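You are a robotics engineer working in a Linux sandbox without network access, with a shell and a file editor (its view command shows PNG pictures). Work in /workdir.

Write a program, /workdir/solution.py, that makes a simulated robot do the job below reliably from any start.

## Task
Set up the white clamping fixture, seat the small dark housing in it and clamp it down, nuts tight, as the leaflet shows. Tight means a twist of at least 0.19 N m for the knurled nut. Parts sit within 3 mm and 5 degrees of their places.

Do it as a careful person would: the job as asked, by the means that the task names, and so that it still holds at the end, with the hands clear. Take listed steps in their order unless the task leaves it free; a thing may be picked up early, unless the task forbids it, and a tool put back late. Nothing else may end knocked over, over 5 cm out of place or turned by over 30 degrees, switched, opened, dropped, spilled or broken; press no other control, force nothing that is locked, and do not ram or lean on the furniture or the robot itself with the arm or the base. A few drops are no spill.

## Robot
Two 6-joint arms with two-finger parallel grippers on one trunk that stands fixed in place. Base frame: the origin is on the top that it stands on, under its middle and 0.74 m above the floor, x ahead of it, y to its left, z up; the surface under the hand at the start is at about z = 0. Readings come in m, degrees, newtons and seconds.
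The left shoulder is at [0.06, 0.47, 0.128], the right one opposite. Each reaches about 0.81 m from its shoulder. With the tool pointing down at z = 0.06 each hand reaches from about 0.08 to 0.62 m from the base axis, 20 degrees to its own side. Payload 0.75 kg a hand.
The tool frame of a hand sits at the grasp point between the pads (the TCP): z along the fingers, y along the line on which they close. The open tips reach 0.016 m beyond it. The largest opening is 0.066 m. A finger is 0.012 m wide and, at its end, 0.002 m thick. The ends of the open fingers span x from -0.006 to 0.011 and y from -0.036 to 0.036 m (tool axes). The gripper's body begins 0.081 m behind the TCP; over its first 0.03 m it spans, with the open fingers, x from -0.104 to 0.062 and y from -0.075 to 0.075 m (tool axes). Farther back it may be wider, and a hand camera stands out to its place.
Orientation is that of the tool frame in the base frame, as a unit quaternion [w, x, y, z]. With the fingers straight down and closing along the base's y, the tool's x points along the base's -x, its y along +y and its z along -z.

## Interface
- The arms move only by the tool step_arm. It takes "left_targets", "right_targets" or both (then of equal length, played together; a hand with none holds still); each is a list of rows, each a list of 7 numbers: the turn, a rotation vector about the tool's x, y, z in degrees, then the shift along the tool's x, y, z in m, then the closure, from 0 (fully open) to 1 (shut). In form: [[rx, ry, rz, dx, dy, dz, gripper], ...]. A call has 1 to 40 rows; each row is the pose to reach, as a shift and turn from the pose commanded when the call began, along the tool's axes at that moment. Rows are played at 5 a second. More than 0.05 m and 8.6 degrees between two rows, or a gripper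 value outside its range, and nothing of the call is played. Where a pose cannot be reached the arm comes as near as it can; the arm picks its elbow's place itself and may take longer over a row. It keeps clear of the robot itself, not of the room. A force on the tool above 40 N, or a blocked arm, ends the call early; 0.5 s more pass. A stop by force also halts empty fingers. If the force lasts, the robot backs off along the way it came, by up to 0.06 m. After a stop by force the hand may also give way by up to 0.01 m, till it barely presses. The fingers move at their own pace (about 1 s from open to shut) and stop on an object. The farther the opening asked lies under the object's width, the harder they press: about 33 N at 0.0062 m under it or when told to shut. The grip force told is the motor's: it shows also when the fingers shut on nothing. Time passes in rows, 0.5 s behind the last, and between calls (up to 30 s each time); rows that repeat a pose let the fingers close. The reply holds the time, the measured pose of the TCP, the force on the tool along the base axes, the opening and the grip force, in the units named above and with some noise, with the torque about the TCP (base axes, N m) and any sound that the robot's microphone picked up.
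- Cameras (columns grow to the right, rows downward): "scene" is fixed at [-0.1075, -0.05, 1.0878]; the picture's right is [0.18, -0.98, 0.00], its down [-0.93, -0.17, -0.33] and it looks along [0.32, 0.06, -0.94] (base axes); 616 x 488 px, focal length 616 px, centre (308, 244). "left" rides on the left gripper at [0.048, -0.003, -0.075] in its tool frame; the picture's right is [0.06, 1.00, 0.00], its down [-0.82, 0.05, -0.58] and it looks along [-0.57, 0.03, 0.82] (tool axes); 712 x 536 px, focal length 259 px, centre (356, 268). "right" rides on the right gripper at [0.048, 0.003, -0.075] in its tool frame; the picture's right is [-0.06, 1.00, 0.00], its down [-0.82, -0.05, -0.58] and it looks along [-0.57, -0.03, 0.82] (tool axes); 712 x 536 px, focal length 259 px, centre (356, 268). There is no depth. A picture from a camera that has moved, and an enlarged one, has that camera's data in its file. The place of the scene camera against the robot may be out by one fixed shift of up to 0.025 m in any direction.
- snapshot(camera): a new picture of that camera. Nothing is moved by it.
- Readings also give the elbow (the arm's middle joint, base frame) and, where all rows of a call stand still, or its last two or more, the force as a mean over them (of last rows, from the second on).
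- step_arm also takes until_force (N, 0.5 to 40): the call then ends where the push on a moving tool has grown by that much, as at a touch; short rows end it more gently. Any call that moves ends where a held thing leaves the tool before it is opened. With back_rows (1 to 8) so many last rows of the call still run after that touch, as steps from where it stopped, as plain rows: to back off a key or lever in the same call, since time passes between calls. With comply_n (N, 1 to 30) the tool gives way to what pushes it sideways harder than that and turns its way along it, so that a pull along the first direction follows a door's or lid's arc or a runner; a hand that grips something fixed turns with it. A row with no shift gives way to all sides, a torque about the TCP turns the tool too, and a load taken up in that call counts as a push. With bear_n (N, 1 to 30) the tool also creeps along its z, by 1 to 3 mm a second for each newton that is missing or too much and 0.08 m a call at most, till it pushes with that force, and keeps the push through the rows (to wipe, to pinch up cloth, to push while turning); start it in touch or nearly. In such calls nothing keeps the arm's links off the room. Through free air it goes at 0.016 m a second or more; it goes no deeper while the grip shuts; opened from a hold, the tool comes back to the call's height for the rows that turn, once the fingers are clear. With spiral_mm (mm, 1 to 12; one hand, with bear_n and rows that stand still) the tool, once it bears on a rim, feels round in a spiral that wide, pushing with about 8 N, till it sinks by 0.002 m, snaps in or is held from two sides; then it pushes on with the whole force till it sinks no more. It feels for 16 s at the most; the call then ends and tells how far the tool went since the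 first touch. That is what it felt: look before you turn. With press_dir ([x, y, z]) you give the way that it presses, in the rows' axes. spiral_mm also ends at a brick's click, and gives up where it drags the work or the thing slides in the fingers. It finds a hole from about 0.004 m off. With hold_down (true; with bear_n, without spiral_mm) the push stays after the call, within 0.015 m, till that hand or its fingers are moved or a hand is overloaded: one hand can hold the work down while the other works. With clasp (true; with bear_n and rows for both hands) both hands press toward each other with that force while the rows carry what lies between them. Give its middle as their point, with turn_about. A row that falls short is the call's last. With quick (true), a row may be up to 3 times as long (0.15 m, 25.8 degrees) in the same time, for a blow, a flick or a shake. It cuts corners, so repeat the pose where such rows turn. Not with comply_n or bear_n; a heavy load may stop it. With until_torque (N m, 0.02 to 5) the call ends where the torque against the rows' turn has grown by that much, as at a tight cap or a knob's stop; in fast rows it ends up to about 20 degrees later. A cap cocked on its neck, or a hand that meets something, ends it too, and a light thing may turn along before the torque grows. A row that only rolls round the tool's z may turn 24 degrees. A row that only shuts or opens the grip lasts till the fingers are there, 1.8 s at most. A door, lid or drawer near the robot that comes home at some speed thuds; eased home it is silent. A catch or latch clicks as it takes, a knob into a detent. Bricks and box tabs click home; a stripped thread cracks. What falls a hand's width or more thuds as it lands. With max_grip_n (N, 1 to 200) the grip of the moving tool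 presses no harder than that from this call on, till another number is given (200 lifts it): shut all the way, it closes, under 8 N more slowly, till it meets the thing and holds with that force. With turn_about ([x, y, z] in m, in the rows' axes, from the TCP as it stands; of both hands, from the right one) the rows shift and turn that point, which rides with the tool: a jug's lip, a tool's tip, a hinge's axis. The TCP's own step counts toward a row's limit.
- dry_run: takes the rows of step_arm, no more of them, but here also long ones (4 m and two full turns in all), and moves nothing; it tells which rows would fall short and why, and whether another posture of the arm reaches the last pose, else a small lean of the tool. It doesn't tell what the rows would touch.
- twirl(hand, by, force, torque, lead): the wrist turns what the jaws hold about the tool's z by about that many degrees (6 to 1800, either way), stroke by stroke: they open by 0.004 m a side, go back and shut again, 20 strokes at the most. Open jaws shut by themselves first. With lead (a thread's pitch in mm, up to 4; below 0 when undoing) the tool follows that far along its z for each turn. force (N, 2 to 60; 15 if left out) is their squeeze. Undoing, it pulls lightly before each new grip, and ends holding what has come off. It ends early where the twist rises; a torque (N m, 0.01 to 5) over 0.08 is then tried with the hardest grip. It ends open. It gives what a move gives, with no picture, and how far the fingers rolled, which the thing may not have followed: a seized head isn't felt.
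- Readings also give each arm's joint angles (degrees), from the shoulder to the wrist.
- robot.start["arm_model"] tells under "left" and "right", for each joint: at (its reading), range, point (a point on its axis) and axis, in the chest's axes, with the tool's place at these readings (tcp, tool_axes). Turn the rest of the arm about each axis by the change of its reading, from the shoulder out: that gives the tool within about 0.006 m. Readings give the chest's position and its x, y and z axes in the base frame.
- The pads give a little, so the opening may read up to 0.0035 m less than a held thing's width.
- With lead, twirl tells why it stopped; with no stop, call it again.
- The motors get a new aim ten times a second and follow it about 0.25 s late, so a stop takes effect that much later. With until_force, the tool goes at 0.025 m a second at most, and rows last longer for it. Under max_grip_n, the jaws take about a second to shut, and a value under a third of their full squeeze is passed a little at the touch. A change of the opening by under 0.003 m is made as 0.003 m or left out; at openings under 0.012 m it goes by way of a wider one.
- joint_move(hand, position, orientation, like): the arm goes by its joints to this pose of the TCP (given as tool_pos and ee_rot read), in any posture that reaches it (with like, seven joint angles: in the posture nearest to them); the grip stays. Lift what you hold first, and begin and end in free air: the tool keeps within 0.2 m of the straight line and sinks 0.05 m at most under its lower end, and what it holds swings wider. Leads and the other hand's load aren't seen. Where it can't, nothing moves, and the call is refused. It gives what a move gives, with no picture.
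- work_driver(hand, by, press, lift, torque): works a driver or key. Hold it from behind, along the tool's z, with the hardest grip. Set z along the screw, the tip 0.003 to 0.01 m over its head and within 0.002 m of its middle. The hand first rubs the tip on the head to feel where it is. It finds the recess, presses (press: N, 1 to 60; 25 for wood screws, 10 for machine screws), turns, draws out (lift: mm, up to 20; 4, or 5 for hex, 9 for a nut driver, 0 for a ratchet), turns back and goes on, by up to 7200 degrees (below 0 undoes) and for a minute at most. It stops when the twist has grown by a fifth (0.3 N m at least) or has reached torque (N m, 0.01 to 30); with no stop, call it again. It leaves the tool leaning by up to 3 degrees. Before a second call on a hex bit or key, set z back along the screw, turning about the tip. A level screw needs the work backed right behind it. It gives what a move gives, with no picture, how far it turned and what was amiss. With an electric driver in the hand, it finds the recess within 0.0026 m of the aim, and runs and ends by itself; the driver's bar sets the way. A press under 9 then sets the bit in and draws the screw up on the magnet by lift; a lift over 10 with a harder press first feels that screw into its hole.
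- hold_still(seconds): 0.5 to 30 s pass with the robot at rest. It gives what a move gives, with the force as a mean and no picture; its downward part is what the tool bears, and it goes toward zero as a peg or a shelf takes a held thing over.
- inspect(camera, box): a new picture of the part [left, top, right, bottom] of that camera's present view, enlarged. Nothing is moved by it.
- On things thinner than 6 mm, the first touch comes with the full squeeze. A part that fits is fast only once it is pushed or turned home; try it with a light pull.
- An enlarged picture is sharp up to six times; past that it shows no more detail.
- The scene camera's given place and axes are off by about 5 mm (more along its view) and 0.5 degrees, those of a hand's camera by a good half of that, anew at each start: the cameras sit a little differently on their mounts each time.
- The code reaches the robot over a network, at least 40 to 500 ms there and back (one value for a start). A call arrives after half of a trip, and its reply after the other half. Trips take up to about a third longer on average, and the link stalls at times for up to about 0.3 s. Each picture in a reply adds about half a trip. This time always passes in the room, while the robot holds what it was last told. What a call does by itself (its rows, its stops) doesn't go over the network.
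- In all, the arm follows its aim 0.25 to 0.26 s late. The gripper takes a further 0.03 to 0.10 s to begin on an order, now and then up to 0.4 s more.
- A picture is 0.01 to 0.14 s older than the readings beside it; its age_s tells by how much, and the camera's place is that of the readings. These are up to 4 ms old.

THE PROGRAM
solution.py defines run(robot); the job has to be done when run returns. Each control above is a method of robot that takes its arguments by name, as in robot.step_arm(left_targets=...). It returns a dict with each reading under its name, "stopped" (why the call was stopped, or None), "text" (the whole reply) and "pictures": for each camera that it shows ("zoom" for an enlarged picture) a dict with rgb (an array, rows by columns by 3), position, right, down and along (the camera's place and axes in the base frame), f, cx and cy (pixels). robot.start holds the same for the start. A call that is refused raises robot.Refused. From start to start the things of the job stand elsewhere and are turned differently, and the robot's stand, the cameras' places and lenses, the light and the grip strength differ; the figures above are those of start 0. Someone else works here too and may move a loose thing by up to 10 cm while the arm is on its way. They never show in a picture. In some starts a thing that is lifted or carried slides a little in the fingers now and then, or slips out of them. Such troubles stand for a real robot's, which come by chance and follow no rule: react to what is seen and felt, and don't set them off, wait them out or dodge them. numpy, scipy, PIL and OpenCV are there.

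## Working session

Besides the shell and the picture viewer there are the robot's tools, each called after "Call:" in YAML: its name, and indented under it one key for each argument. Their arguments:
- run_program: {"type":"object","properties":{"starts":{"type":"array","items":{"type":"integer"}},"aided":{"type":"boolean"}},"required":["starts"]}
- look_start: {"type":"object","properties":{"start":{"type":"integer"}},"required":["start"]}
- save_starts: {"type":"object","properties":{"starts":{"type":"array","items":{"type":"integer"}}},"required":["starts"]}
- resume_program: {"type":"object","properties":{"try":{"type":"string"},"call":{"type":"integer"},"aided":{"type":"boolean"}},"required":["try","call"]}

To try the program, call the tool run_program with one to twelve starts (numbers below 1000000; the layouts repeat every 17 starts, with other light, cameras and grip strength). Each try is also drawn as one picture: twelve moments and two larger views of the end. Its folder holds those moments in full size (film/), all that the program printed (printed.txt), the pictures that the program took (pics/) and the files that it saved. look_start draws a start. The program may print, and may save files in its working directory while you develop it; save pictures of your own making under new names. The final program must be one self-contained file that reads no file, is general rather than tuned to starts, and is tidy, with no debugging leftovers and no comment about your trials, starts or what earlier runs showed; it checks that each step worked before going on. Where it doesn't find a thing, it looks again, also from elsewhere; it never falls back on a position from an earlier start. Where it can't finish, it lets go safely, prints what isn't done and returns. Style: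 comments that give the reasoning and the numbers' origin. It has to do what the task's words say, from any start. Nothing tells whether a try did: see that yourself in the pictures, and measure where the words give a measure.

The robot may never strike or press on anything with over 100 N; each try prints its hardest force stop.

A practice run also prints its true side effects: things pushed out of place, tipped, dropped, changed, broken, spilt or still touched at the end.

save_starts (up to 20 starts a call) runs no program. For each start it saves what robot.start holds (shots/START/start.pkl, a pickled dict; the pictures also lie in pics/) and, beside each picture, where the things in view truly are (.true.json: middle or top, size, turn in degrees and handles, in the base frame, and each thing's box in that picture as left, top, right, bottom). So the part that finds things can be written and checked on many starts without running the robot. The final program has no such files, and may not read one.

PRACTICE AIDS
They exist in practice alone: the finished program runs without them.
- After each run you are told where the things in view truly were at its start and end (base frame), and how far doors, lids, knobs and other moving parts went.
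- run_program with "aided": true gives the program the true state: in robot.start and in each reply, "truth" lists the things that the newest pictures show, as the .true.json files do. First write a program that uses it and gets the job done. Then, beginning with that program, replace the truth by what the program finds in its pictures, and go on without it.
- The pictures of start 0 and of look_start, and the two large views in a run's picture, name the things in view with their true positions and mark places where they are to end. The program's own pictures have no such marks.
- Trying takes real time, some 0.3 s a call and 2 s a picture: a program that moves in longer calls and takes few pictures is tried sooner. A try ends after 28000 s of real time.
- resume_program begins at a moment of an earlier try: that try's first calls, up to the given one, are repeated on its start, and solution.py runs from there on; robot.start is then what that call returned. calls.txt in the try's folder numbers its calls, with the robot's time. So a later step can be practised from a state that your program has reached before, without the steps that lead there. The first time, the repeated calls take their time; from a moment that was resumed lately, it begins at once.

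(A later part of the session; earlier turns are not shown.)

```bash
cd /workdir; cat src/f_see.py; cat dev/lib.py dev/show.py dev/pics.py
```

```text
# ---------------------------------------------------------------- finding things in a picture

class TopView:
    """A picture redrawn as seen from straight above, true to scale for whatever lies at the given level."""
    BENCH = np.array([(-0.12, -0.62), (0.66, 0.62)])

    def __init__(self, view, level, cell):
        frame = view.on_level(box((0, view.size[0]), (0, view.size[1]), [0])[:, :2], level)[:, :2]
        self.corner, far = np.clip([frame.min(0), frame.max(0)], *self.BENCH)
        self.level, self.cell = level, cell
        shape = np.maximum(2, (far - self.corner) // cell).astype(int)
        pixels, depth = view.project(self.point(np.indices(shape).reshape(2, -1).T))
        self.pixels = pixels.reshape(*shape, 2).astype(np.float32)
        grain = (depth / view.f).reshape(shape)  # the size of one of the picture's pixels, cell by cell
        self.seen = view.shows(pixels).reshape(shape) & (grain > 0.02 / view.f) & (grain < 1.6 * cell)
        self.blur = 0.4 * cell / np.median(grain[self.seen]) if self.seen.any() else 0

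    def point(self, cells):
        return at_level(self.corner + np.atleast_2d(cells) * self.cell, self.level)

    def cells(self, points):
        return tuple(np.clip(np.rint((points[:, :2] - self.corner) / self.cell).astype(int), 0, np.array(self.seen.shape) - 1).T)

    def redraw(self, image):
        if self.blur > 0.6:
            image = cv2.GaussianBlur(image, (0, 0), self.blur)
        return cv2.remap(image, self.pixels, None, cv2.INTER_LINEAR, borderMode=cv2.BORDER_REPLICATE)

    def stencil(self, reach):
        """The x and y of a square of cells round a middle one."""
        n = int(reach / self.cell) + 1
        return (np.indices((2 * n + 1,) * 2) - n) * self.cell

    def match(self, image, *terms):
        """For each cell, a sum of weighted means of the image round it; what isn't seen counts as zero."""
        kernel = sum(factor * weights / np.abs(weights).sum() for factor, weights in terms)
        return cv2.filter2D((image * self.seen).astype(np.float32), -1, kernel.astype(np.float32), borderType=cv2.BORDER_CONSTANT)

    def oblongs(self, image, half_x, half_y, border, yaws):
        """How much an oblong stands out from its border, cell by cell, and at which yaw it does most."""
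        x, y = self.stencil(np.hypot(half_x, half_y) + border)
        scores = []
        for yaw in yaws:
            out = np.maximum(np.abs(x * np.cos(yaw) + y * np.sin(yaw)) - half_x, np.abs(y * np.cos(yaw) - x * np.sin(yaw)) - half_y)
            scores.append(self.match(image, (1, out < 0), (-0.7, (out > 0) & (out < border))))
        return np.max(scores, 0), yaws[np.argmax(scores, 0)]

    def circles(self, image, radii):
        """How well edges run along circles of these radii round each cell, be they bright on dark or dark on bright."""
        dx, dy = (cv2.Sobel(image, cv2.CV_32F, *order) / 8 for order in ((0, 1), (1, 0)))
        xx, yy, xy = (dx * dx).sum(2), (dy * dy).sum(2), (dx * dy).sum(2)
        strength = xx + yy + 4.0 ** 2
        x, y = self.stencil(max(radii) + 2 * self.cell)
        twice = 2 * np.arctan2(y, x)
        bands = [np.exp(-((np.hypot(x, y) - radius) / (0.7 * self.cell)) ** 2) for radius in radii]
        return 2 / np.pi * np.min([self.match((xx - yy) / strength, (1, band * np.cos(twice)))
                                   + self.match(2 * xy / strength, (1, band * np.sin(twice))) for band in bands], 0)

    def peaks(self, score, least, spacing, count):
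        """The cells with the highest scores, no two closer than the spacing."""
        score, found = score.astype(np.float32), []
        while len(found) < count and score.max() >= least:
            found.append(np.unravel_index(score.argmax(), score.shape))
            cv2.circle(score, tuple(map(int, found[-1][::-1])), int(spacing / self.cell), -1, -1)
        return found


MAT_CHROMA = -0.205  # log(red / green) and log(blue / green) of the mat in white light


def mat_chroma(picture):
    """The colour of the green mat as this camera shows it. A cast trades red for blue and leaves their sum."""
    view = View(picture, pose())
    red, blue = view.chroma()
    green = (red + blue < -0.32) & (np.abs(red - blue) < 0.6) & (view.smooth[..., 1] > 40)
    return (np.median(red[green]), np.median(blue[green])) if green.any() else (MAT_CHROMA, MAT_CHROMA)


def find_fixture(view, expected=None):
    """The plate is a white oblong of known size; blocks, studs and holes confirm it and tell which way round it is."""
    top = TopView(view, PLATE_TOP * MM, 5 * MM)
    grey, mat = view.smooth.mean(2), view.colour('mat') > 0.5
    if not mat.any():
        return Fit(pose())
    white = np.clip(grey / np.median(grey[mat]) - 1, 0, 1)
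    score, yaws = top.oblongs(top.redraw(white), 70 * MM, 175 * MM, 20 * MM, np.arange(0, 180, 6) * DEG)
    guesses = [pose(rot(Z, yaws[cell] + turn), top.point(cell)[0]) @ pose(p=np.array([0, 49 + along, -PLATE_TOP]) * MM)
               for cell in top.peaks(score, 0.1, 0.1, 6) for turn in (0, np.pi) for along in (-30, 0, 30)]
    if expected is not None:
        # An arm that is not yet calibrated points up to some 10 degrees off.
        guesses += [shifted(expected, shift) for shift in box((-0.03, 0, 0.03), (-0.03, 0, 0.03), [0])]
        guesses = [T for T in guesses if apart(T, expected) < 0.12 and abs(wrap(heading(T) - heading(expected))) < 20 * DEG]
    fits = [fit_shape(FIXTURE, view, T, [3 * DEG, 3 * DEG, 6 * DEG, 0.03, 0.03, 0.02], (20, 14, 10, 7, 5, 3, 2)) for T in guesses]
    return max(fits, key=lambda fit: fit.support * min(fit.points, 250), default=Fit(pose()))


def find_leaflet(view, fixture):
    """The leaflet stands somewhere behind the fixture."""
    fits = [fit_shape(LEAFLET, view, fixture @ pose(p=shift * MM), [1e-3, 1e-3, 0.1, 0.03, 0.05, 1e-3], (24, 16, 12, 8, 5, 3))
            for shift in box((125, 165), range(0, 330, 30), [0])]
    return max(fits, key=lambda fit: fit.support * min(fit.points, 100))


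def likely_places(view, kind, closely):
    """Where the picture may show the top of such a part if it stood on the mat: point, yaw and how well it matches."""
    colour = kind.shape.colour
    if colour and view.colour(colour).sum() < 20:
        return []
    if kind in STRAPS:
        top = TopView(view, 7 * MM, 2 * MM)
        score, yaws = top.oblongs(top.redraw(view.colour(colour)), 39 * MM, 6.5 * MM, 8 * MM, np.arange(0, 180, 6) * DEG)
        return [(top.point(cell)[0], yaws[cell], score[cell]) for cell in top.peaks(score, 0.25 if closely else 0.45, 0.04, 6)]
    if kind is HOUSING:
        # A bright flange round a dark hollow.
        top = TopView(view, kind.height, 3 * MM)
        radius = np.hypot(*top.stencil(0.05))
        score = top.match(top.redraw(np.log(view.smooth.mean(2) + 20)), (1, (radius > 0.041) & (radius < 0.05)), (-1, radius < 0.037))
        whole = top.match(top.seen, (1, radius < 0.05)) > 0.9
        return [(top.point(cell)[0], 0, 1) for cell in top.peaks(score * whole, 0.5, 0.05, 2)]
    if kind is PAD:
        top = TopView(view, 12 * MM, 2 * MM)
        radius = np.hypot(*top.stencil(0.03))
        score = top.match(top.redraw(view.colour(colour)), (1, radius < 0.019), (-0.7, (radius > 0.023) & (radius < 0.03)))
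        return [(top.point(cell)[0], 0, score[cell]) for cell in top.peaks(score, 0.4, 0.04, 2)]
    # Steel rings: round edges, with none of the bench's colours between them.
    top = TopView(view, kind.height, 1 * MM)
    radii = [length(line[0, :2]) for line, _, _ in kind.shape.rims if line[0, 2] < kind.height + MM]
    radius = np.hypot(*top.stencil(max(radii)))
    grey = 1 - np.max([view.colour(name) for name in View.COLOURS], 0)
    score = top.circles(top.redraw(view.smooth), radii) * top.match(top.redraw(grey), (1, (radius > 0.44 * max(radii)) & (radius < max(radii))))
    return [(top.point(cell)[0], 0, score[cell]) for cell in top.peaks(score, 0.3, 0.015, kind.count + 4)]


def fit_part(view, kind, guesses, spread, expected=None):
    """The best of the fits that begin at these poses."""
    sizes = {HOUSING: (8, 5, 3, 2, 1.2, 0.8), NUT: (3, 2, 1.5, 1.2), INVERTED[NUT]: (3, 2, 1.5, 1.2),
             WASHER: (3, 2, 1.2, 0.8)}.get(kind, (3, 2, 1.2, 0.8, 0.6))
    return best_of(fit_shape(kind.shape, view, T, spread, view.pixels_for(sizes, apply(T, kind.height * Z)), expected) for T in guesses)


def fit_resting(view, kind, point, yaw, ground, closely):
    """Fits a part that is seen at this point and rests on the mat, a rack or the plate."""
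    pixel = view.project(point)[0]
    middle = min(kind.height, 7 * MM) if kind in STRAPS else kind.height
    # Down the line of sight, till the part would meet what is under it.
    levels = np.arange(24, -1, -2) * MM
    floors = [ground.height(view.on_level(pixel, level + middle)[0]) for level in levels]
    floor = next((floor for floor, level in zip(floors, levels) if level - MM <= floor < 0.03), 0)
    if kind is HOUSING:
        floor = min(floor, 8 * MM)  # on the plate it stands in the waiting hole
    T = pose(rot(Z, yaw), np.r_[view.on_level(pixel, floor + middle)[0, :2], floor])
    if kind is HOUSING:
        T = fit_part(view, kind, T @ pose(rot(Z, np.arange(0, 360, 20) * DEG)), [0.002, 0.002, 0.2, 0.006, 0.006, 0.004]).T
    slant = 0.01 if closely else 0.002
    fit = fit_part(view, kind, [T], [slant, slant, 0.2, 0.005, 0.005, 0.004 if kind is HOUSING else 0.0015])
    if kind in STRAPS and fit.support < (0.85 if closely else 0.5) or kind is PAD and closely and fit.support < 0.7:
        # It may lean on a rack, and a strap may lie on its side.
        rolled = pose(rot(Z, np.arange(0, 360, 45) * DEG) @ rot(X, 30 * DEG) if kind is PAD else
                      rot(Z, yaw) @ rot(X, np.array([0, 20, -20, 45, -45, 68, -68, 90, -90]) * DEG))
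        middle = min(kind.height / 2, 6 * MM) * Z
        guesses = [shifted(R, view.on_level(pixel, level - (apply(R, kind.shape.corners - middle)[:, 2]).min())[0] - apply(R, middle))
                   for R in rolled for level in {0, floor / 2, floor, 3 * MM}]
        leaning = fit_part(view, kind, guesses, [0.15, 0.15, 0.15, 0.005, 0.005, 0.004])
        fit = leaning if leaning.support > fit.support + 0.05 else fit
    lowest = apply(fit.T, kind.shape.corners)[:, 2].min()
    if lowest < 0:
        fit.T = shifted(fit.T, (view.eye - place(fit.T)) * lowest / (fit.T[2, 3] - view.eye[2]))
    return fit


def mistaken(view, T, kind):
    """Whether this is the other kind of amber strap: brass for a yellow bar, or paint for a packing piece.

    Where green lies between red and blue does not change with a whitish gloss: 0.45 of the way for brass, 0.26 for
    the paint. Glare and the mirrored mat both make brass look yellower, so it is the reddest tenth that counts.
    """
    amber = (kind.shape.silhouette(view, T) > 0) & (view.colour('amber') > 0.5)
    if kind not in AMBER or amber.sum() < 6:
        return False
    red, blue = (np.exp(chroma[amber] + MAT_CHROMA) for chroma in view.chroma())
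    return (np.percentile((red - 1) / (red - blue), 90) > 0.34) == (kind is BAR)


def dark(view, T, kind):
    """A nut on its head has much the same rings as a washer; but it is blackened, and the washer as bright as the mat."""
    green, inside = view.smooth[..., 1], kind.shape.silhouette(view, T) * (1 - view.blind) > 0
    return inside.any() and np.median(green[inside]) < 0.8 * np.average(green, weights=view.colour('mat') + 1e-9)


def ribbing(view, T):
    """From 0 to 1, how much of a lying nut's knurl shows ribs that run along its axis."""
    inside = np.nonzero(KNURL.silhouette(view, T) * (1 - view.blind))
    if len(inside[0]) < 10:
        return 0
    dx, dy = (cv2.Sobel(view.smooth[..., 1], cv2.CV_32F, *order)[inside] / 8 for order in ((1, 0), (0, 1)))
    along = unit(np.diff(view.project(apply(T, box((-7, 7), [0], [20]) * MM))[0], axis=0)[0])
    return np.mean(((dx * along[1] - dy * along[0]) ** 2 - (dx * along[0] + dy * along[1]) ** 2) / (dx ** 2 + dy ** 2 + 1))


def find_lying_nuts(view, ground, closely):
    """Nuts that lie on their sides: dark spots. The knurl has edges all over, so the silhouette has to tell their poses."""
    green, level = view.smooth[..., 1], LYING_NUT.height / 2
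    grey = 1 - np.max([view.colour(name) for name in View.COLOURS], 0)
    top, parts = TopView(view, level, 2 * MM), []
    radius = np.hypot(*top.stencil(0.025))
    spots = top.redraw(grey * (green < 1.1 * np.average(green, weights=view.colour('mat') + 1e-9)))
    # A nut often rolls up against a rack. So what is dark and much wider than a nut counts neither for nor against it.
    disc = (np.hypot(*top.stencil(0.017)) < 0.017).astype(np.uint8)
    wide = cv2.dilate(cv2.erode(((spots > 0.3) | ~top.seen).astype(np.uint8), disc) * top.seen, disc)
    score = top.match(spots * (1 - wide), (1, radius < 0.009), (-1, (radius > 0.019) & (radius < 0.025)))
    for cell in top.peaks(score, 0.76 - 0.2 * closely, 0.02, 6):
        pixel = view.project(top.point(cell))[0]
        floor = PLATE_TOP * MM * (0.015 < ground.height(view.on_level(pixel, level + PLATE_TOP * MM)[0]) < LOW)
        point, reach = view.on_level(pixel, level + floor)[0], np.zeros_like(view.blind)
        cv2.circle(reach, tuple(map(int, pixel[0])), int(view.pixels_for([22], point)[0]), 1, -1)
        near = np.nonzero(reach)
        pixels = np.c_[near[1], near[0]]
        known = (1 - view.blind[near]) * (1 - wide[top.cells(view.on_level(pixels, level))])
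        # Its sides mirror the mat's colour, but are half as bright; its shadow is three quarters as bright.
        shade = green[near] / np.percentile(green[near], 75)
        seen, fits = np.maximum(np.clip((0.68 - shade) / 0.1, 0, 1), grey[near] * (shade < 0.9)) * known, []
        for T in pose(rot(Z, np.arange(0, 360, 10) * DEG), point - level * Z):
            for _ in range(4):
                drawn = LYING_NUT.shape.silhouette(view, T)[near]
                fit = Fit(T, np.minimum(seen, drawn).sum() / max(np.maximum(seen, drawn * known).sum(), 0.8 * drawn.sum(), 1))
                middles = view.on_level([np.average(pixels, 0, weights + 1e-9) for weights in (seen, drawn * known)], level + floor)
                T = shifted(T, middles[0] - middles[1])
            fits.append(fit)
        if best_of(fits).support > LYING_NUT.sure - 0.17 * closely:
            # Its shadow can pass for the collar, so the ribs and the edges have a say in which way it lies.
            fits = [Fit(fit.T, fit.support + ribbing(view, fit.T)) for fit in fits]
            fits = [best_of(fits[k:k + 3]) for k in range(0, len(fits), 3)]
            edges = [fit_shape(LYING_NUT.shape, view, fit.T, [0.01, 0.01, 0.1, 0.002, 0.002, 0.001], view.pixels_for((3, 2, 1.2, 0.8), point)) for fit in fits]
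            most = max(fit.points for fit in edges) + 1
            fit = best_of(Fit(edge.T, fit.support + (edge.support - 0.3) * edge.points / most) for fit, edge in zip(fits, edges))
            note('found', kind='lying nut', T=fit.T, support=fit.support - ribbing(view, fit.T), ribs=ribbing(view, fit.T), match=score[cell], closely=closely)  # DEV
            # Any sure find of an upright part in the same place scores higher. Its x is put along the fingers' line.
            parts.append(Part(NUT, fit.T @ pose(np.c_[Y, Z, X], (-LYING[NUT][1], 0, level)), 0.1 * fit.support))
    return parts


def find_parts(view, kind, ground, upset, closely=False):
    """All parts of a kind that the picture shows, the surest first.

    ground: the relief of what they may lie on. upset: they may have toppled. closely: one is expected right here.
    """
    parts = find_lying_nuts(view, ground, closely) if kind is NUT and upset else []
    if kind in INVERTED and upset:
        # A nut on its head fits an upright one's rings too. From close by, the ring of its collar settles that.
        parts += [Part(kind, part.T @ pose(rot(X, np.pi), kind.height * Z), (2 if closely and kind is NUT else 0.9) * part.score)
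                  for part in find_parts(view, INVERTED[kind], ground, False, closely)]
    lenience = 0.2 * (closely and kind in (CUP, HOUSING, WASHER, NUT) and not parts)
    for point, yaw, match in likely_places(view, kind, closely):
        fit = fit_resting(view, kind, point, yaw, ground, closely)
        score = fit.support
        if kind.shape.colour and not closely:
            score = (match + fit.support) / 2  # from afar the colour tells as much as the outline
        if mistaken(view, fit.T, kind) or kind is INVERTED[NUT] and not dark(view, fit.T, kind):
            continue
        note('found', kind=kind.name, T=fit.T, support=fit.support, match=match, closely=closely)  # DEV
        if score >= kind.sure - lenience and fit.points >= 16:
            parts.append(Part(kind, fit.T, score * match))
    return sorted(parts, key=lambda part: -part.score)
import sys; sys.path.insert(0,'/workdir/dev')
from util import *
import types, glob, json, time
def note(*a,**k): pass
def checkpoint(*a,**k): pass
for f in sorted(glob.glob('/workdir/src/*.py')): exec(compile(open(f).read(),f,'exec'))
np.set_printoptions(suppress=True,linewidth=170,precision=3)
def shot(s):
    st=pickle.load(open(f'/workdir/shots/{s}/start.pkl','rb')); T={}
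    for c in ('scene','left','right'):
        for t in json.load(open(f'/workdir/shots/{s}/pics/000_{c}.true.json'))['things']: T[(t['name'],tuple(t['centre']))]=t
    return st,list(T.values())
def draw(v,shape,T,im=None,col=(0,255,0),sp=4):
    im=v.rgb.copy() if im is None else im
    for u in shape.edge_points(v,T,sp)[1]: cv2.circle(im,tuple(np.round(u*16).astype(int)),10,col,-1,cv2.LINE_AA,4)
    return im
def views_of(d):
    """(meta, picture) for every picture that has a view note"""
    L=load(d); out=[]; last=None
    for n,k,r in L:
        if r['pictures'] and n!='start': last=list(r['pictures'].values())[0]; last['truth']=r.get('truth'); last['n']=r.get('n')
        if n=='note:view': out.append((k,last))
    st=L[0][2]
    for p in st['pictures'].values(): img(p)
    return L,st,out
def mkview(B,k,p):
    img(p); v=View(p,k['T'],B.mats[k['side']])
    if k['side']!='scene': v.ignore(finger_shape(k['gap']),k['tool'],1.2*MM/.1*v.f)
    return v
TRUTH={'locating cup':CUP,'nose pad':PAD,'small axle housing':HOUSING,'brass packing piece':PACKING,'vee saddle':SADDLE,'clamp bar':BAR,'thick washer':WASHER,'knurled nut':NUT}
def true_pose(t):
    k=TRUTH[t['name']]; yaw=t['yaw']+(90 if k in (PACKING,SADDLE,BAR) else 0)
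    return pose(rot(Z,yaw*DEG),np.array(t['centre'])-[0,0,k.height/2])
def anchored(run,s):
    """views of a stage-1 run with cameras anchored at the true fixture"""
    import os
    c=f'/workdir/tmp/anch_{run}_{s}.pkl'
    L,st,V=views_of(f'{run}_start{s}'); B=Bench(Link(types.SimpleNamespace(start=st))); tr=shot(s%17)[1]
    F=pose(p=np.array([t for t in tr if t['name']=='nose pad'][0]['centre'])*[1,1,0]+[-.08,-.257,0]); B.fixture=F
    vs=[mkview(B,*x) for x in V[2:]]
    if os.path.exists(c): Ts=pickle.load(open(c,'rb'))
    else:
        T=F@inverse(find_fixture(vs[0],F).T)@vs[0].T
        for v in vs[:10]: v.T=T
        f=fit_shape(FIXTURE,vs[1:10],F,[.02]*6,(8,5,3,2)); T=F@inverse(f.T)@T
        Ts=[T]*10+[F@inverse(find_fixture(v,F).T)@v.T for v in vs[10:]]; pickle.dump(Ts,open(c,'wb'))
    for v,T in zip(vs,Ts): v.T=T
    return B,vs,tr
def view_at(d,ns):
    L,st,V=views_of(d); B=Bench(Link(types.SimpleNamespace(start=st)))
    out={p['n']:(mkview(B,k,p),k,p.get('truth')) for k,p in V if p['n'] in ns}
    return [out[n] for n in ns]
def notes(d,tag):
    n=0; out=[]
    for name,k,r in load(d):
        n=r.get('n',n)
        if name=='note:'+tag: out.append((n,k))
    return out
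def state(d,n):
    import zlib,io
    L=load(d); st=L[0][2]
    for p in st['pictures'].values(): img(p)
    link=Link(types.SimpleNamespace(start=st)); link.state=[r for nm,k,r in L if r.get('n',0)<=n and 'left_tool_pos' in r][-1]
    class U(pickle.Unpickler):
        def find_class(self,m,nm): return globals()[nm] if nm in('Job','Bench','Arm','Part') else super().find_class(m,nm)
        def persistent_load(self,i):
            return {'kind':lambda:[k for k in KINDS if k.name==i[1]][0],'seat':lambda:SEATS[i[1]],'link':lambda:link,'class':lambda:globals()[i[1]]}[i[0]]()
    return U(io.BytesIO(zlib.decompress(open(f'/workdir/runs/{d}/state_{n}.pz','rb').read()))).load()
from lib import *
# show.py run [first last] : a compact account of a run's notes
def f(v,s=MM,n=1): return '('+','.join(f'{x/s:.{n}f}' for x in np.ravel(v))+')'
def dd(d): return f(d[:3],DEG)+f(d[3:])
def main(d,a=0,b=10**9,only=None):
    L=load(d); n=0; truth=[]; t=0
    for name,k,r in L:
        if 'n' in r: n=r['n']
        if r.get('truth'): truth=r['truth']
        t=r.get('time',t)
        if not a<=n<=b: continue
        s=None; tag=name[5:]
        if only and tag not in only and name not in only: continue
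        if tag=='pick': s=f"{k['kind']} moved {dd(difference(k['after'],k['before']))} at {f(place(k['after']),n=0)} slant {slant(k['tool'])/DEG:.0f}"
        elif tag=='grip': s=f"{k['kind']} off {dd(difference(k['got'],k['want']))} gap {k['gap']/MM:.1f} F {k['force']} {k.get('F')}"
        elif tag=='load': s=f"{k['kind']} change {dd(difference(k['after'],k['before']))} sup {k['support']:.2f} gap {k['gap']/MM:.1f}"
        elif tag=='aim': s=f"{k['kind']} local {dd(difference(k['local'],k['fixture']))} sup {k['support']:.2f} n {k['points']}"
        elif tag in('enter','seated'): s=f"{k['kind']} short {k['short']/MM:.1f} off {dd(k['off'])} F {k['force']}"
        elif tag=='confirm': s=f"{k['kind']} sup {k['support']:.2f} err {dd(k['error'])} n {k['points']}"
        elif tag=='trim': s=f(k['error'][0],DEG,2)+f(k['error'][1:],MM,2)
        elif tag=='plan': s=f"{k['kind']} {k['side']} cost {k['cost']:.1f} relay {k['relay']:.1f} slant {k['slant']/DEG:.0f}"
        elif tag=='print': s=k['text'][:200]
        elif tag=='checkpoint': s=f"{k['tag']} left {k['left']} t {t}"
        elif tag=='lag' and only: s=f"{k['side']} missed {f(k['missed'],DEG,2)}"
        elif tag=='found' and only: s=f"{k['kind']} {f(place(k['T']),n=0)} tilt {tilt(k['T'])/DEG:.0f} sup {k['support']:.2f} match {k['match']:.2f}"
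        elif name.startswith('note:') and tag not in('lag','found','view','cal','stock','fingers'): s=' '.join(f'{a}={np.round(v,3) if not isinstance(v,(str,bool,type(None))) else v}' for a,v in k.items())
        elif r.get('stopped'): tag=name; s=r['stopped']
        if s: print(n,tag,s)
if __name__=='__main__':
    A=sys.argv[1:]; main(A[0],int(A[1]) if len(A)>1 else 0,int(A[2]) if len(A)>2 else 10**9,A[3:] or None)
from lib import *
# pics.py run cols scale n n n ... : the pictures of these calls
d=sys.argv[1]; ns=list(map(int,sys.argv[4:])); L=load(d); P={r['n']:list(r['pictures'].values())[0] for n,k,r in L if r.get('n') in ns and r['pictures']}
ns=[n for n in ns if n in P]; tile([img(P[n]) for n in ns],int(sys.argv[2]),'/workdir/tmp/a.png',float(sys.argv[3]),ns)
```

```bash
cd /workdir; sed -n 85,125p runs/037_start72/calls.txt | cut -c1-200; ls runs/037_start72 runs/037_start72/pics | head -100; echo; cat runs/037_start1038/printed.txt; sed -n 320,340p runs/037_start1038/calls.txt | cut -c1-220; cat runs/037_start1037/printed.txt
```

```text
85 190.3 s step_arm
86 190.4 s inspect
87 192.9 s step_arm
88 194.1 s step_arm
89 195.3 s step_arm
90 197.6 s step_arm
91 198.8 s step_arm
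92 200.0 s step_arm
93 201.0 s step_arm
94 203.0 s step_arm
95 204.3 s step_arm
96 204.4 s inspect
97 213.4 s step_arm
98 214.4 s step_arm
99 216.2 s step_arm
100 217.0 s joint_move
101 223.6 s step_arm
102 223.7 s inspect
103 223.9 s inspect
104 224.2 s inspect
105 224.4 s inspect
106 224.6 s inspect
107 224.8 s inspect
108 225.1 s inspect
109 225.3 s inspect
110 229.9 s step_arm
111 230.0 s snapshot
112 232.2 s step_arm
113 232.2 s snapshot
114 235.4 s step_arm
115 235.5 s snapshot
116 240.3 s step_arm
117 245.4 s step_arm
118 245.6 s snapshot
119 251.0 s step_arm
120 254.5 s step_arm
121 254.6 s snapshot
122 258.4 s step_arm
123 262.9 s step_arm
124 262.9 s snapshot
125 267.7 s step_arm
runs/037_start72:
calls.txt
film
film.png
log.pk
pics
printed.txt
solution.py
state_0.pz
state_41.pz
state_66.pz

runs/037_start72/pics:
000_left.json
000_left.png
000_right.json
000_right.png
000_scene.json
000_scene.png
003_zoom.json
003_zoom.png
007_zoom.json
007_zoom.png
008_scene.json
008_scene.png
011_left.json
011_left.png
013_left.json
013_left.png
016_left.json
016_left.png
018_left.json
018_left.png
021_left.json
021_left.png
024_left.json
024_left.png
028_right.json
028_right.png
031_right.json
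031_right.png
033_right.json
033_right.png
036_right.json
036_right.png
038_right.json
038_right.png
041_right.json
041_right.png
043_zoom.json
043_zoom.png
044_zoom.json
044_zoom.png
046_zoom.json
046_zoom.png
047_zoom.json
047_zoom.png
048_zoom.json
048_zoom.png
050_zoom.json
050_zoom.png
051_zoom.json
051_zoom.png
052_zoom.json
052_zoom.png
056_zoom.json
056_zoom.png
063_zoom.json
063_zoom.png
066_zoom.json
066_zoom.png
067_right.json
067_right.png
076_zoom.json
076_zoom.png
082_right.json
082_right.png
083_zoom.json
083_zoom.png
087_zoom.json
087_zoom.png
096_zoom.json
096_zoom.png
099_zoom.json
099_zoom.png
107_zoom.json
107_zoom.png
118_zoom.json
118_zoom.png
126_zoom.json
126_zoom.png
127_zoom.json
127_zoom.png
128_zoom.json
128_zoom.png
129_zoom.json
129_zoom.png
130_zoom.json
130_zoom.png
131_zoom.json

[69] Trying again: the locating cup slipped out of the hand (stopped in row 8 (right hand): the held thing left the tool; the commanded pose is now the measured one).
[120] Trying again: the nose pad slipped out of the hand (stopped in row 5 (right hand): the held thing left the tool; the commanded pose is now the measured one).
[331] Trying again: the right arm stopped: stopped in row 8 (right hand): the force on the tool passed its limit at 47 N (the readings are from after the stop); the commanded pose is now the measured one.
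[361] DROP housing [ 0.232 -0.188  0.228]
[361] Trying again: the housing slipped out of the hand (the held thing left the tool).
[416] Trying again: no way to bring a housing to its place.
[478] FAILED no way to bring a housing to its place
320 630.0 s step_arm
321 631.2 s step_arm
322 632.4 s step_arm
323 634.4 s step_arm
324 634.5 s inspect
325 637.2 s step_arm
326 638.7 s step_arm
327 641.3 s step_arm
328 642.7 s step_arm
329 642.8 s snapshot
330 643.2 s inspect
331 650.4 s step_arm
332 651.6 s step_arm
333 653.4 s step_arm
334 659.2 s joint_move
335 665.4 s step_arm
336 665.5 s inspect
337 669.7 s step_arm
338 671.9 s step_arm
339 673.1 s step_arm
340 674.2 s step_arm
[155] Trying again: the packing piece is not where it was seen.
[288] DROP housing [ 0.309 -0.248  0.342]
[288] Trying again: the housing slipped out of the hand (the held thing left the tool).
[339] Trying again: no way to bring a housing to its place.
[401] FAILED no way to bring a housing to its place
```

```bash
cd /workdir/dev; python show.py 037_start1038 280 345; python show.py 037_start1037 140 175 pick found again print; cat ../src/d_arm.py
```

```text
280 seated vee saddle short 1.1 off (0.1,-0.3,-0.0)(0.8,0.4,3.1) F [-0.9, 0.2, 0.1]
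285 confirm vee saddle sup 0.74 err (-0.1,-0.2,0.2)(0.2,-0.2,1.4) n 344
285 checkpoint put on a vee saddle left 3 t 548.4
288 pick vee saddle moved (-0.4,2.7,0.3)(1.8,0.5,1.3) at (28,118,1) slant 45
289 trim (0.23)(-1.21,-0.53)
290 trim (-0.49)(-0.07,1.31)
291 trim (0.06)(-0.22,-0.07)
292 lower short=1.712 F=8.2
293 grip vee saddle off (2.0,0.8,0.1)(1.1,-0.1,0.4) gap 13.7 F 28.2 [-0.7, 2.4, 3.3]
296 load vee saddle change (-12.0,-2.0,-9.2)(0.8,3.1,-0.9) sup 0.78 gap 13.7
296 plan vee saddle left cost inf relay 2.8 slant 38
298 load vee saddle change (-0.0,0.4,-0.0)(-0.2,-0.0,0.6) sup 0.66 gap 13.7
300 lower short=1.7 F=0.7
301 lower short=0.57 F=-1.0
306 pick vee saddle moved (-0.2,0.8,-180.0)(-2.1,-0.2,0.7) at (199,190,1) slant 30
307 trim (0.40)(-0.12,0.25)
308 lower short=7.469 F=0.1
309 lower short=6.484 F=0.1
310 lower short=-0.137 F=4.3
311 grip vee saddle off (-0.3,0.2,-1.0)(4.9,0.8,-0.0) gap 13.7 F 27.8 [2.6, 7.6, 3.1]
314 load vee saddle change (-0.4,-0.4,1.0)(-0.2,0.0,0.7) sup 0.83 gap 13.7
314 plan vee saddle right cost 2.7 relay 2.9 slant 24
316 load vee saddle change (0.2,-0.4,0.1)(-0.1,-0.0,-0.0) sup 0.81 gap 13.7
317 aim vee saddle local (0.1,0.1,-0.0)(-0.1,-0.1,-0.3) sup 0.84 n 228
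319 trim (-0.09)(1.98,0.74)
320 trim (-0.01)(-0.03,0.94)
321 trim (0.15)(-0.01,-1.41)
322 trim (0.00)(0.15,0.15)
323 lower short=-1.307 F=0.3
323 enter vee saddle short -4.8 off (-1.8,1.9,0.0)(0.3,-0.3,68.7) F [0.2, 1.1, 0.3]
324 load vee saddle change (0.0,-0.0,0.1)(0.0,-0.0,0.0) sup 0.83 gap 13.7
325 seated vee saddle short -1.0 off (-0.2,0.4,-0.0)(-0.6,0.2,1.0) F [1.8, 0.8, 5.5]
330 confirm vee saddle sup 0.73 err (0.0,0.1,0.1)(-0.4,-0.1,0.6) n 341
330 checkpoint make room round the housing left 2 t 642.7
331 step_arm stopped in row 8 (right hand): the force on the tool passed its limit at 47 N (the readings are from after the stop); the commanded pose is now the measured one
331 print Trying again: the right arm stopped: stopped in row 8 (right hand): the force on the tool passed its limit at 47 N (the readings are from after the stop); the commanded pose is now the measured one.
336 pick clamp bar moved (-0.3,3.1,-0.1)(-0.6,0.5,0.7) at (372,-191,1) slant 7
337 trim (0.14)(-0.06,0.15)
338 lower short=1.38 F=0.1
339 lower short=0.503 F=1.1
340 grip clamp bar off (-0.4,0.3,-0.4)(0.3,-0.5,0.7) gap 13.7 F 28.1 [-1.3, -0.8, 0.0]
343 load clamp bar change (1.4,-0.6,0.2)(-0.2,-0.5,0.7) sup 0.91 gap 13.7
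345 load clamp bar change (-1.0,-0.5,-0.4)(-0.0,0.2,0.2) sup 0.92 gap 13.7
154 found packing piece (308,157,0) tilt 0 sup 0.70 match 0.71
154 found packing piece (267,170,0) tilt 0 sup 0.38 match 0.26
154 again kind=packing piece support=0.013 moved=[-0.    -0.     0.055  0.002  0.001  0.001]
155 found packing piece (309,156,0) tilt 0 sup 0.69 match 0.74
155 print Trying again: the packing piece is not where it was seen.
160 found packing piece (312,155,0) tilt 0 sup 0.92 match 0.82
160 found packing piece (346,144,0) tilt 0 sup 0.31 match 0.36
160 found packing piece (286,161,20) tilt 118 sup 0.67 match 0.31
160 pick packing piece moved (-0.0,-0.0,-0.2)(2.9,-0.9,0.0) at (312,155,0) slant 0


# ---------------------------------------------------------------- one arm

class Link:
    """The connection to the robot; keeps the newest readings."""

    def __init__(self, robot):
        self.robot, self.state = robot, robot.start

    def call(self, name, **arguments):
        try:
            reply = getattr(self.robot, name)(**arguments)
        except self.robot.Refused as refusal:
            raise Trouble(f'{name} was refused: {refusal}') from None
        if 'left_tool_pos' in reply:
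            self.state = reply
        return reply

    def picture(self, camera, box=None):
        if box is None:
            return self.call('snapshot', camera=camera)['pictures'][camera]
        return self.call('inspect', camera=camera, box=[int(round(v)) for v in box])['pictures']['zoom']


def camera_pose(picture):
    left, _, right = np.linalg.svd(np.c_[picture['right'], picture['down'], picture['along']])
    return pose(left @ right, picture['position'])


class Arm:
    """Kinematics, calibration and motion of one arm.

    Joint vectors are in rad, in the order waist, shoulder, elbow, roll, pitch, spin, with the left
    arm's mirrored joints counted like the right one's. Link sizes are those of arm_model.
    """
    UPPER = np.array([0.05955, 0, 0.3])
    FOREARM = 0.3
    HAND = 0.1997
    OPENING = 0.066
    TOUCH = 3.5  # N; at rest the joints' friction shows less than this in the upward force
    BUMP = 14  # N; and less than this in any direction
    # Calibration: joint offsets, sag of shoulder and elbow per N m, turn and shift of the camera on its mount.
    SPREAD = np.r_[[2 * DEG] * 6, 0.03 * DEG, 0.15 * DEG, [0.3 * DEG] * 3, [3 * MM] * 3]

    def __init__(self, link, side):
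        self.link, self.side = link, side
        self.outward = 1 if side == 'left' else -1
        self.sign = np.array([-1, 1, 1, -1, 1, -1]) if side == 'left' else np.ones(6)
        # A little inside the joints' ranges. The elbow is straight at 11 degrees, the wrist's axes line up at
        # pitch 0, and the robot won't turn a waist more than 77 degrees toward its trunk.
        self.low = np.array([-75.5 if side == 'left' else -120, -95, 20, -100, 15, -168]) * DEG
        self.high = np.array([120 if side == 'left' else 75.5, 68, 166, 100, 122, 168]) * DEG
        start = link.robot.start
        self.shoulder = np.round(np.array(start['arm_model'][side]['point'][1]) + start['chest position'], 3)
        self.aim = self.joints()
        self.aim_known = False
        self.closure = 0.0
        self.mount = inverse(self.chain(self.aim)[0]) @ camera_pose(start['pictures'][side])
        self.mount[:3, 3] = np.array([47.6, -2.9 * self.outward, -75.4]) * MM
        self.lens = start['pictures'][side]
        self.calibration = np.zeros(len(self.SPREAD))
        self.tips_seen = None  # the point between the fingertips, in the camera's frame
        self.bias = np.zeros(6)
        self.part = None

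    # -- kinematics

    def chain(self, q):
        """Tool pose, a point on each joint's axis, and the axes."""
        waist = rot(Z, q[..., 0])
        upper = waist @ rot(Y, q[..., 1])
        fore = upper @ rot(Y, q[..., 2])
        rolled = fore @ rot(Z, q[..., 3])
        tool = rolled @ rot(Y, q[..., 4]) @ rot(Z, q[..., 5])
        elbow = self.shoulder + upper @ self.UPPER
        wrist = elbow + self.FOREARM * fore[..., 2]
        return (pose(tool, wrist + self.HAND * tool[..., 2]), [self.shoulder, self.shoulder, elbow, wrist, wrist, wrist],
                [Z, waist[..., 1], waist[..., 1], fore[..., 2], rolled[..., 1], tool[..., 2]])

    def jacobian(self, q, point=(0, 0, 0)):
        """Turn of the tool and shift of a point on it, for each joint."""
        T, points, joint_axes = self.chain(q)
        return np.hstack([joint_axes, np.cross(joint_axes, apply(T, point) - points)]).T

    @staticmethod
    def weight(q):
        """The links' moments about shoulder and elbow, in N m."""
        at_elbow = 3.5 * np.sin(q[..., 1] + q[..., 2])
        return at_elbow + 6.2 * np.sin(q[..., 1] + 11.2 * DEG), at_elbow

    def bend(self, q, calibration):
        """What the true joints differ from the readings: fixed offsets, and sag under the links' weight."""
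        sag = np.zeros_like(q)
        sag[..., 1:3] = np.stack(self.weight(q), -1) * calibration[6:8]
        return calibration[:6] + sag

    def tool(self, q=None, calibration=None):
        """The true pose of the tool at the given readings, or now."""
        q = self.joints() if q is None else q
        return self.chain(q + self.bend(q, self.calibration if calibration is None else calibration))[0]

    def camera_on_tool(self, calibration=None):
        return nudged(self.mount, (self.calibration if calibration is None else calibration)[8:])

    def solve(self, T):
        """The readings at which the tool truly has this pose (elbow up). See ease for whether it can."""
        wrist = place(T) - self.HAND * T[..., :3, 2] - self.shoulder
        upper, crank = length(self.UPPER), np.arctan2(self.UPPER[0], self.UPPER[2])
        fold = np.arccos(np.clip((length(wrist) ** 2 - upper ** 2 - self.FOREARM ** 2) / (2 * upper * self.FOREARM), -1, 1))
        waist = np.arctan2(wrist[..., 1], wrist[..., 0])
        shoulder = (np.arctan2(length(wrist[..., :2]), wrist[..., 2]) - crank
                    - np.arctan2(self.FOREARM * np.sin(fold), upper + self.FOREARM * np.cos(fold)))
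        rest = (rot(Z, waist) @ rot(Y, shoulder + fold + crank)).swapaxes(-1, -2) @ axes(T)
        q = np.stack([waist, shoulder, fold + crank, np.arctan2(rest[..., 1, 2], rest[..., 0, 2]),
                      tilt(rest), np.arctan2(rest[..., 2, 1], -rest[..., 2, 0])], -1)
        return q - self.bend(q, self.calibration)

    def ease(self, q):
        """1 or more where all joints are comfortably far from their ends, below zero where the pose is out of reach."""
        return np.minimum((q - self.low) / [5, 8, 22, 12, 12, 15], (self.high - q) / [5, 6, 12, 12, 8, 15]).min(-1) / DEG

    def guarded(self, q, hand):
        """Whether the robot would refuse these readings because points of the hand come too near the arm's foot or the pole.

        The guard's sizes were mapped with dry_run. It goes by the readings, not by where the hand truly is.
        """
        points = apply(self.chain(q)[0], hand)
        x, y, z = np.moveaxis(points, -1, 0)
        return ((length((points - self.shoulder)[..., :2]) < 0.117) & (z < 0.087)
                | (np.hypot(x, y) < 0.054) & (z < 0.07) | (np.hypot(x + 0.39 * z, y) < 0.046)).any(-1)

    def within(self, q):
        return np.clip(q, self.low - 0.5 * DEG, self.high + 0.5 * DEG)

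    def stretch(self, T):
        """Readings for a stack of poses. To get to a place that is too far, the tool leans outward as much as it has to."""
        q = self.solve(T)
        far = q[:, 2] < self.low[2]
        if far.any():
            across = unit(np.cross(place(T[far]) - self.shoulder, Z))
            lean = np.zeros(far.sum())
            for step in 20 * DEG / 2 ** np.arange(10):
                q[far] = self.solve(pose(rot(across, lean) @ axes(T[far]), place(T[far])))
                lean = np.clip(lean + np.where(q[far, 2] < self.low[2], step, -step), 0, None)
        return self.within(q)

    def straight(self, T, start=None):
        """Joint readings along the straight line to a pose, as near as the joints' ranges allow."""
        start = self.tool() if start is None else start
        move = difference(T, start)
        count = 1 + int(max(length(move[3:]) / 0.01, length(move[:3]) / (3 * DEG)))
        return self.stretch(nudged(start, np.outer(np.arange(1, count + 1) / count, move)))

    @staticmethod
    def swing(start, end):
        """Joint readings along the straight line in joint space."""
        return np.linspace(start, end, 2 + int((np.abs(end - start) * [3, 3, 2, 1, 1, 0.5]).max() / (4 * DEG)))[1:]

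    # -- readings

    def read(self, name):
        return self.link.state[f'{self.side}_{name}']

    def joints(self):
        """The joint readings (0.1 degree steps), refined by the finer reading of the tool's place."""
        q = np.array(self.read('joint angles'))[[0, 1, 3, 4, 5, 6]] * self.sign * DEG
        told = pose(from_quaternion(self.read('ee_rot')), self.read('tool_pos'))
        weight = 1 / np.r_[[0.04 * DEG] * 3, [0.1 * MM] * 3]
        A = np.vstack([self.jacobian(q) * weight[:, None], np.eye(6) / (0.03 * DEG)])
        return q + np.linalg.lstsq(A, np.r_[difference(told, self.chain(q)[0]) * weight, np.zeros(6)], rcond=None)[0]

    @property
    def gap(self):
        return self.read('finger_gap')

    @property
    def twist(self):
        """The torque against a clockwise turn of the tool."""
        return -self.tool()[:3, 2] @ self.read('moment')

    # -- motion

    def play(self, aims, gap=None, **options):
        """Plays joint aims, one a row, with the fingers asked to this gap, or one for each. Returns why it stopped, or None."""
        closures = np.full(len(aims), self.closure if gap is None else np.clip(1 - np.array(gap) / self.OPENING, 0, 1))
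        aims = np.vstack([self.aim, aims])
        moves = difference(self.chain(aims[1:])[0], self.chain(aims[:-1])[0])
        # A row may go 0.05 m and 8.6 degrees, or 24 degrees if the wrist alone spins.
        pieces = np.where(np.diff(aims[:, :5], axis=0).any(1), np.maximum(length(moves[:, :3]) / (8 * DEG), length(moves[:, 3:]) / 0.046),
                          np.abs(np.diff(aims[:, 5])) / (23.5 * DEG)).astype(int) + 1
        aims = np.vstack([np.linspace(a, b, n + 1)[1:] for a, b, n in zip(aims, aims[1:], pieces)])
        closures = np.repeat(closures, pieces)
        for first in range(0, len(aims), 40):
            chunk = slice(first, first + 40)
            steps = inverse(self.chain(self.aim)[0]) @ self.chain(aims[chunk])[0]
            rows = np.c_[rotvec(axes(steps)) / DEG, place(steps), closures[chunk]].round(6)
            reply = self.link.call('step_arm', **{f'{self.side}_targets': rows.tolist()}, **options)
            self.aim, self.closure = aims[chunk][-1], closures[chunk][-1]
            short = [str(text) for key, text in reply.items() if key.startswith(f'{self.side} hand')]
            if reply['stopped'] or short:
                self.lose_aim()
                return reply['stopped'] or short[0]
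        return None

    def spun(self, angle):
        """The present aim with the wrist's spin at this angle."""
        return np.r_[self.aim[:5], angle]

    def lose_aim(self):
        """Rows count from the commanded pose. After a stop that pose is only known to be near the readings."""
        self.aim, self.aim_known, self.bias = self.joints(), False, np.zeros(6)

    def renew_aim(self):
        """In free air, joint_move gives the arm a commanded pose that is known exactly."""
        if not self.aim_known:
            T = self.chain(self.aim)[0]
            self.link.call('joint_move', hand=self.side, position=place(T).tolist(), orientation=to_quaternion(axes(T)))
            self.aim_known, self.bias = True, np.zeros(6)

    def droop(self, q):
        """The part of the links' weight that the motors leave to their springs, as an angle to aim higher by."""
        at_shoulder, at_elbow = self.weight(q)
        droop = np.zeros_like(q)
        droop[..., 1], droop[..., 2] = 0.55 - 0.17 * at_shoulder - 0.16 * at_elbow, 1.19 - 0.49 * at_elbow
        return droop * DEG

    def band(self, q):
        """How far friction leaves each joint behind its aim. At waist and shoulder it grows with the arm's reach."""
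        reach = length(self.chain(q)[1][3][..., :2] - self.shoulder[:2])
        return (np.array([0.16, 0.12, 0.45, 0.13, 0.11, 0.25]) + np.multiply.outer(reach, [0.3, 1.25, 0, 0, 0, 0])) * DEG

    def pace(self, path, step, turn):
        """Resamples a joint path into rows of at most this length and turn, slowing toward both ends."""
        poses = self.chain(path)[0]
        moves = difference(poses[1:], poses[:-1])
        run = np.r_[0, np.cumsum(np.maximum(length(moves[:, 3:]) / step, length(moves[:, :3]) / turn) + 1e-9)]
        speeds = np.ones(1)
        while speeds.sum() < run[-1]:
            k = np.arange(len(speeds) + 1)
            speeds = np.minimum(1, np.minimum(0.5 * (k + 1), 0.15 * 2.0 ** np.minimum(k[::-1], 5)))
        at = np.cumsum(speeds) / speeds.sum() * run[-1]
        return np.array([np.interp(at, run, joint) for joint in path.T]).T

    def follow(self, path, step=0.035, turn=6.5 * DEG, gap=None, free=True):
        """Moves through these joint readings, each aim leading by the joint's lag. Returns why it stopped, or None.

        free: nothing is touched on the way, so what is left over at the end can be learnt from.
        """
        start = anchor = self.joints()
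        rows = self.pace(np.vstack([start, path]), step, turn)
        way, travel, lead, aims = np.zeros(6), np.zeros(6), self.aim - start, []
        for q, band, droop in zip(rows, self.band(rows), self.droop(rows)):
            moving = np.abs(q - anchor) > 0.04 * DEG
            travel = np.where(moving, np.where(np.sign(q - anchor) == way, travel, 0) + np.abs(q - anchor), travel)
            way = np.where(moving, np.sign(q - anchor), way)
            anchor = np.where(moving, q, anchor)
            lead = np.where(way != 0, self.bias + droop + way * band, lead)
            aims.append(np.clip(q + lead, self.low - 1.3 * DEG, self.high + 1.3 * DEG))
        # An aim that stays ahead makes its joint creep on, so most of that lead is taken back on arrival.
        stopped = self.play(aims + [aims[-1], aims[-1] - 0.7 * way * band], gap)
        if free and not stopped:
            missed = np.clip(rows[-1] - self.joints(), -DEG, DEG)
            note('lag', side=self.side, lead=self.aim - self.joints(), held=self.part and self.part.kind.name, q=rows[-1], missed=missed, way=way, travel=travel, bias=self.bias, band=band, known=self.aim_known, step=step)  # DEV
            self.bias = self.bias + 0.6 * missed * (travel > 0.5 * DEG)
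        return stopped

    def line(self, T, step=0.02, **options):
        return self.follow(self.straight(T), step, **options)

    def lower(self, point, z, tolerance):
        """Lowers a point of the tool by a few mm to this level, or till it meets something.

        Waist and elbow rest, as their friction would throw it off its line. Where the shoulder stops short with
        nothing under the tool, its aim is put further ahead.
        """
        T, moving = self.tool(), [1, 3, 4, 5]
        T = raised(T, z - apply(T, point)[2])
        for _ in range(4):
            q = self.joints()
            for _ in range(2):
                error = np.r_[difference(T, self.tool(q))[2], apply(T, point) - apply(self.tool(q), point)]
                q[moving] += np.linalg.solve(self.jacobian(q, point)[2:, moving], error)
            if self.ease(q) < 0 or length(difference(self.tool(q), T)[:3]) > 4 * DEG:
                q = self.straight(T)[-1]
            stopped = self.follow([q], 0.004, free=False)
            note('lower', short=(apply(self.tool(), point)[2] - z) / MM, F=self.read('contact_force')[2])  # DEV
            if stopped or apply(self.tool(), point)[2] < z + tolerance or self.read('contact_force')[2] > self.TOUCH:
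                return stopped
            self.bias[1] += min((q - self.joints())[1], 0.35 * DEG)
        return None

    def trim(self, T, point, tolerance):
        """Brings a point of the tool over where it is at pose T. The wrist alone does it: its friction costs least."""
        for _ in range(5):
            q = self.joints()
            error = np.r_[difference(T, self.tool(q))[2], (apply(T, point) - apply(self.tool(q), point))[:2]]
            note('trim', error=error)  # DEV
            if length(error[1:]) < tolerance and abs(error[0]) < tolerance / 0.04:
                break
            scale = np.array([0.04, 1, 1])  # a turn counts as much as it moves the end of a strap
            A = np.vstack([self.jacobian(q, point)[2:5, 3:] * scale[:, None], 0.008 * np.eye(3)])
            q[3:] += np.clip(np.linalg.lstsq(A, np.r_[error * scale, 0, 0, 0], rcond=None)[0], -2 * DEG, 2 * DEG)
            if self.follow([self.within(q)], free=False) or length(self.read('contact_force')) > self.BUMP:
                break
            self.bias[3:] += 0.5 * np.clip(q - self.joints(), -0.4 * DEG, 0.4 * DEG)[3:]

    def grip(self, gap):
        return self.play([self.aim], gap)
```

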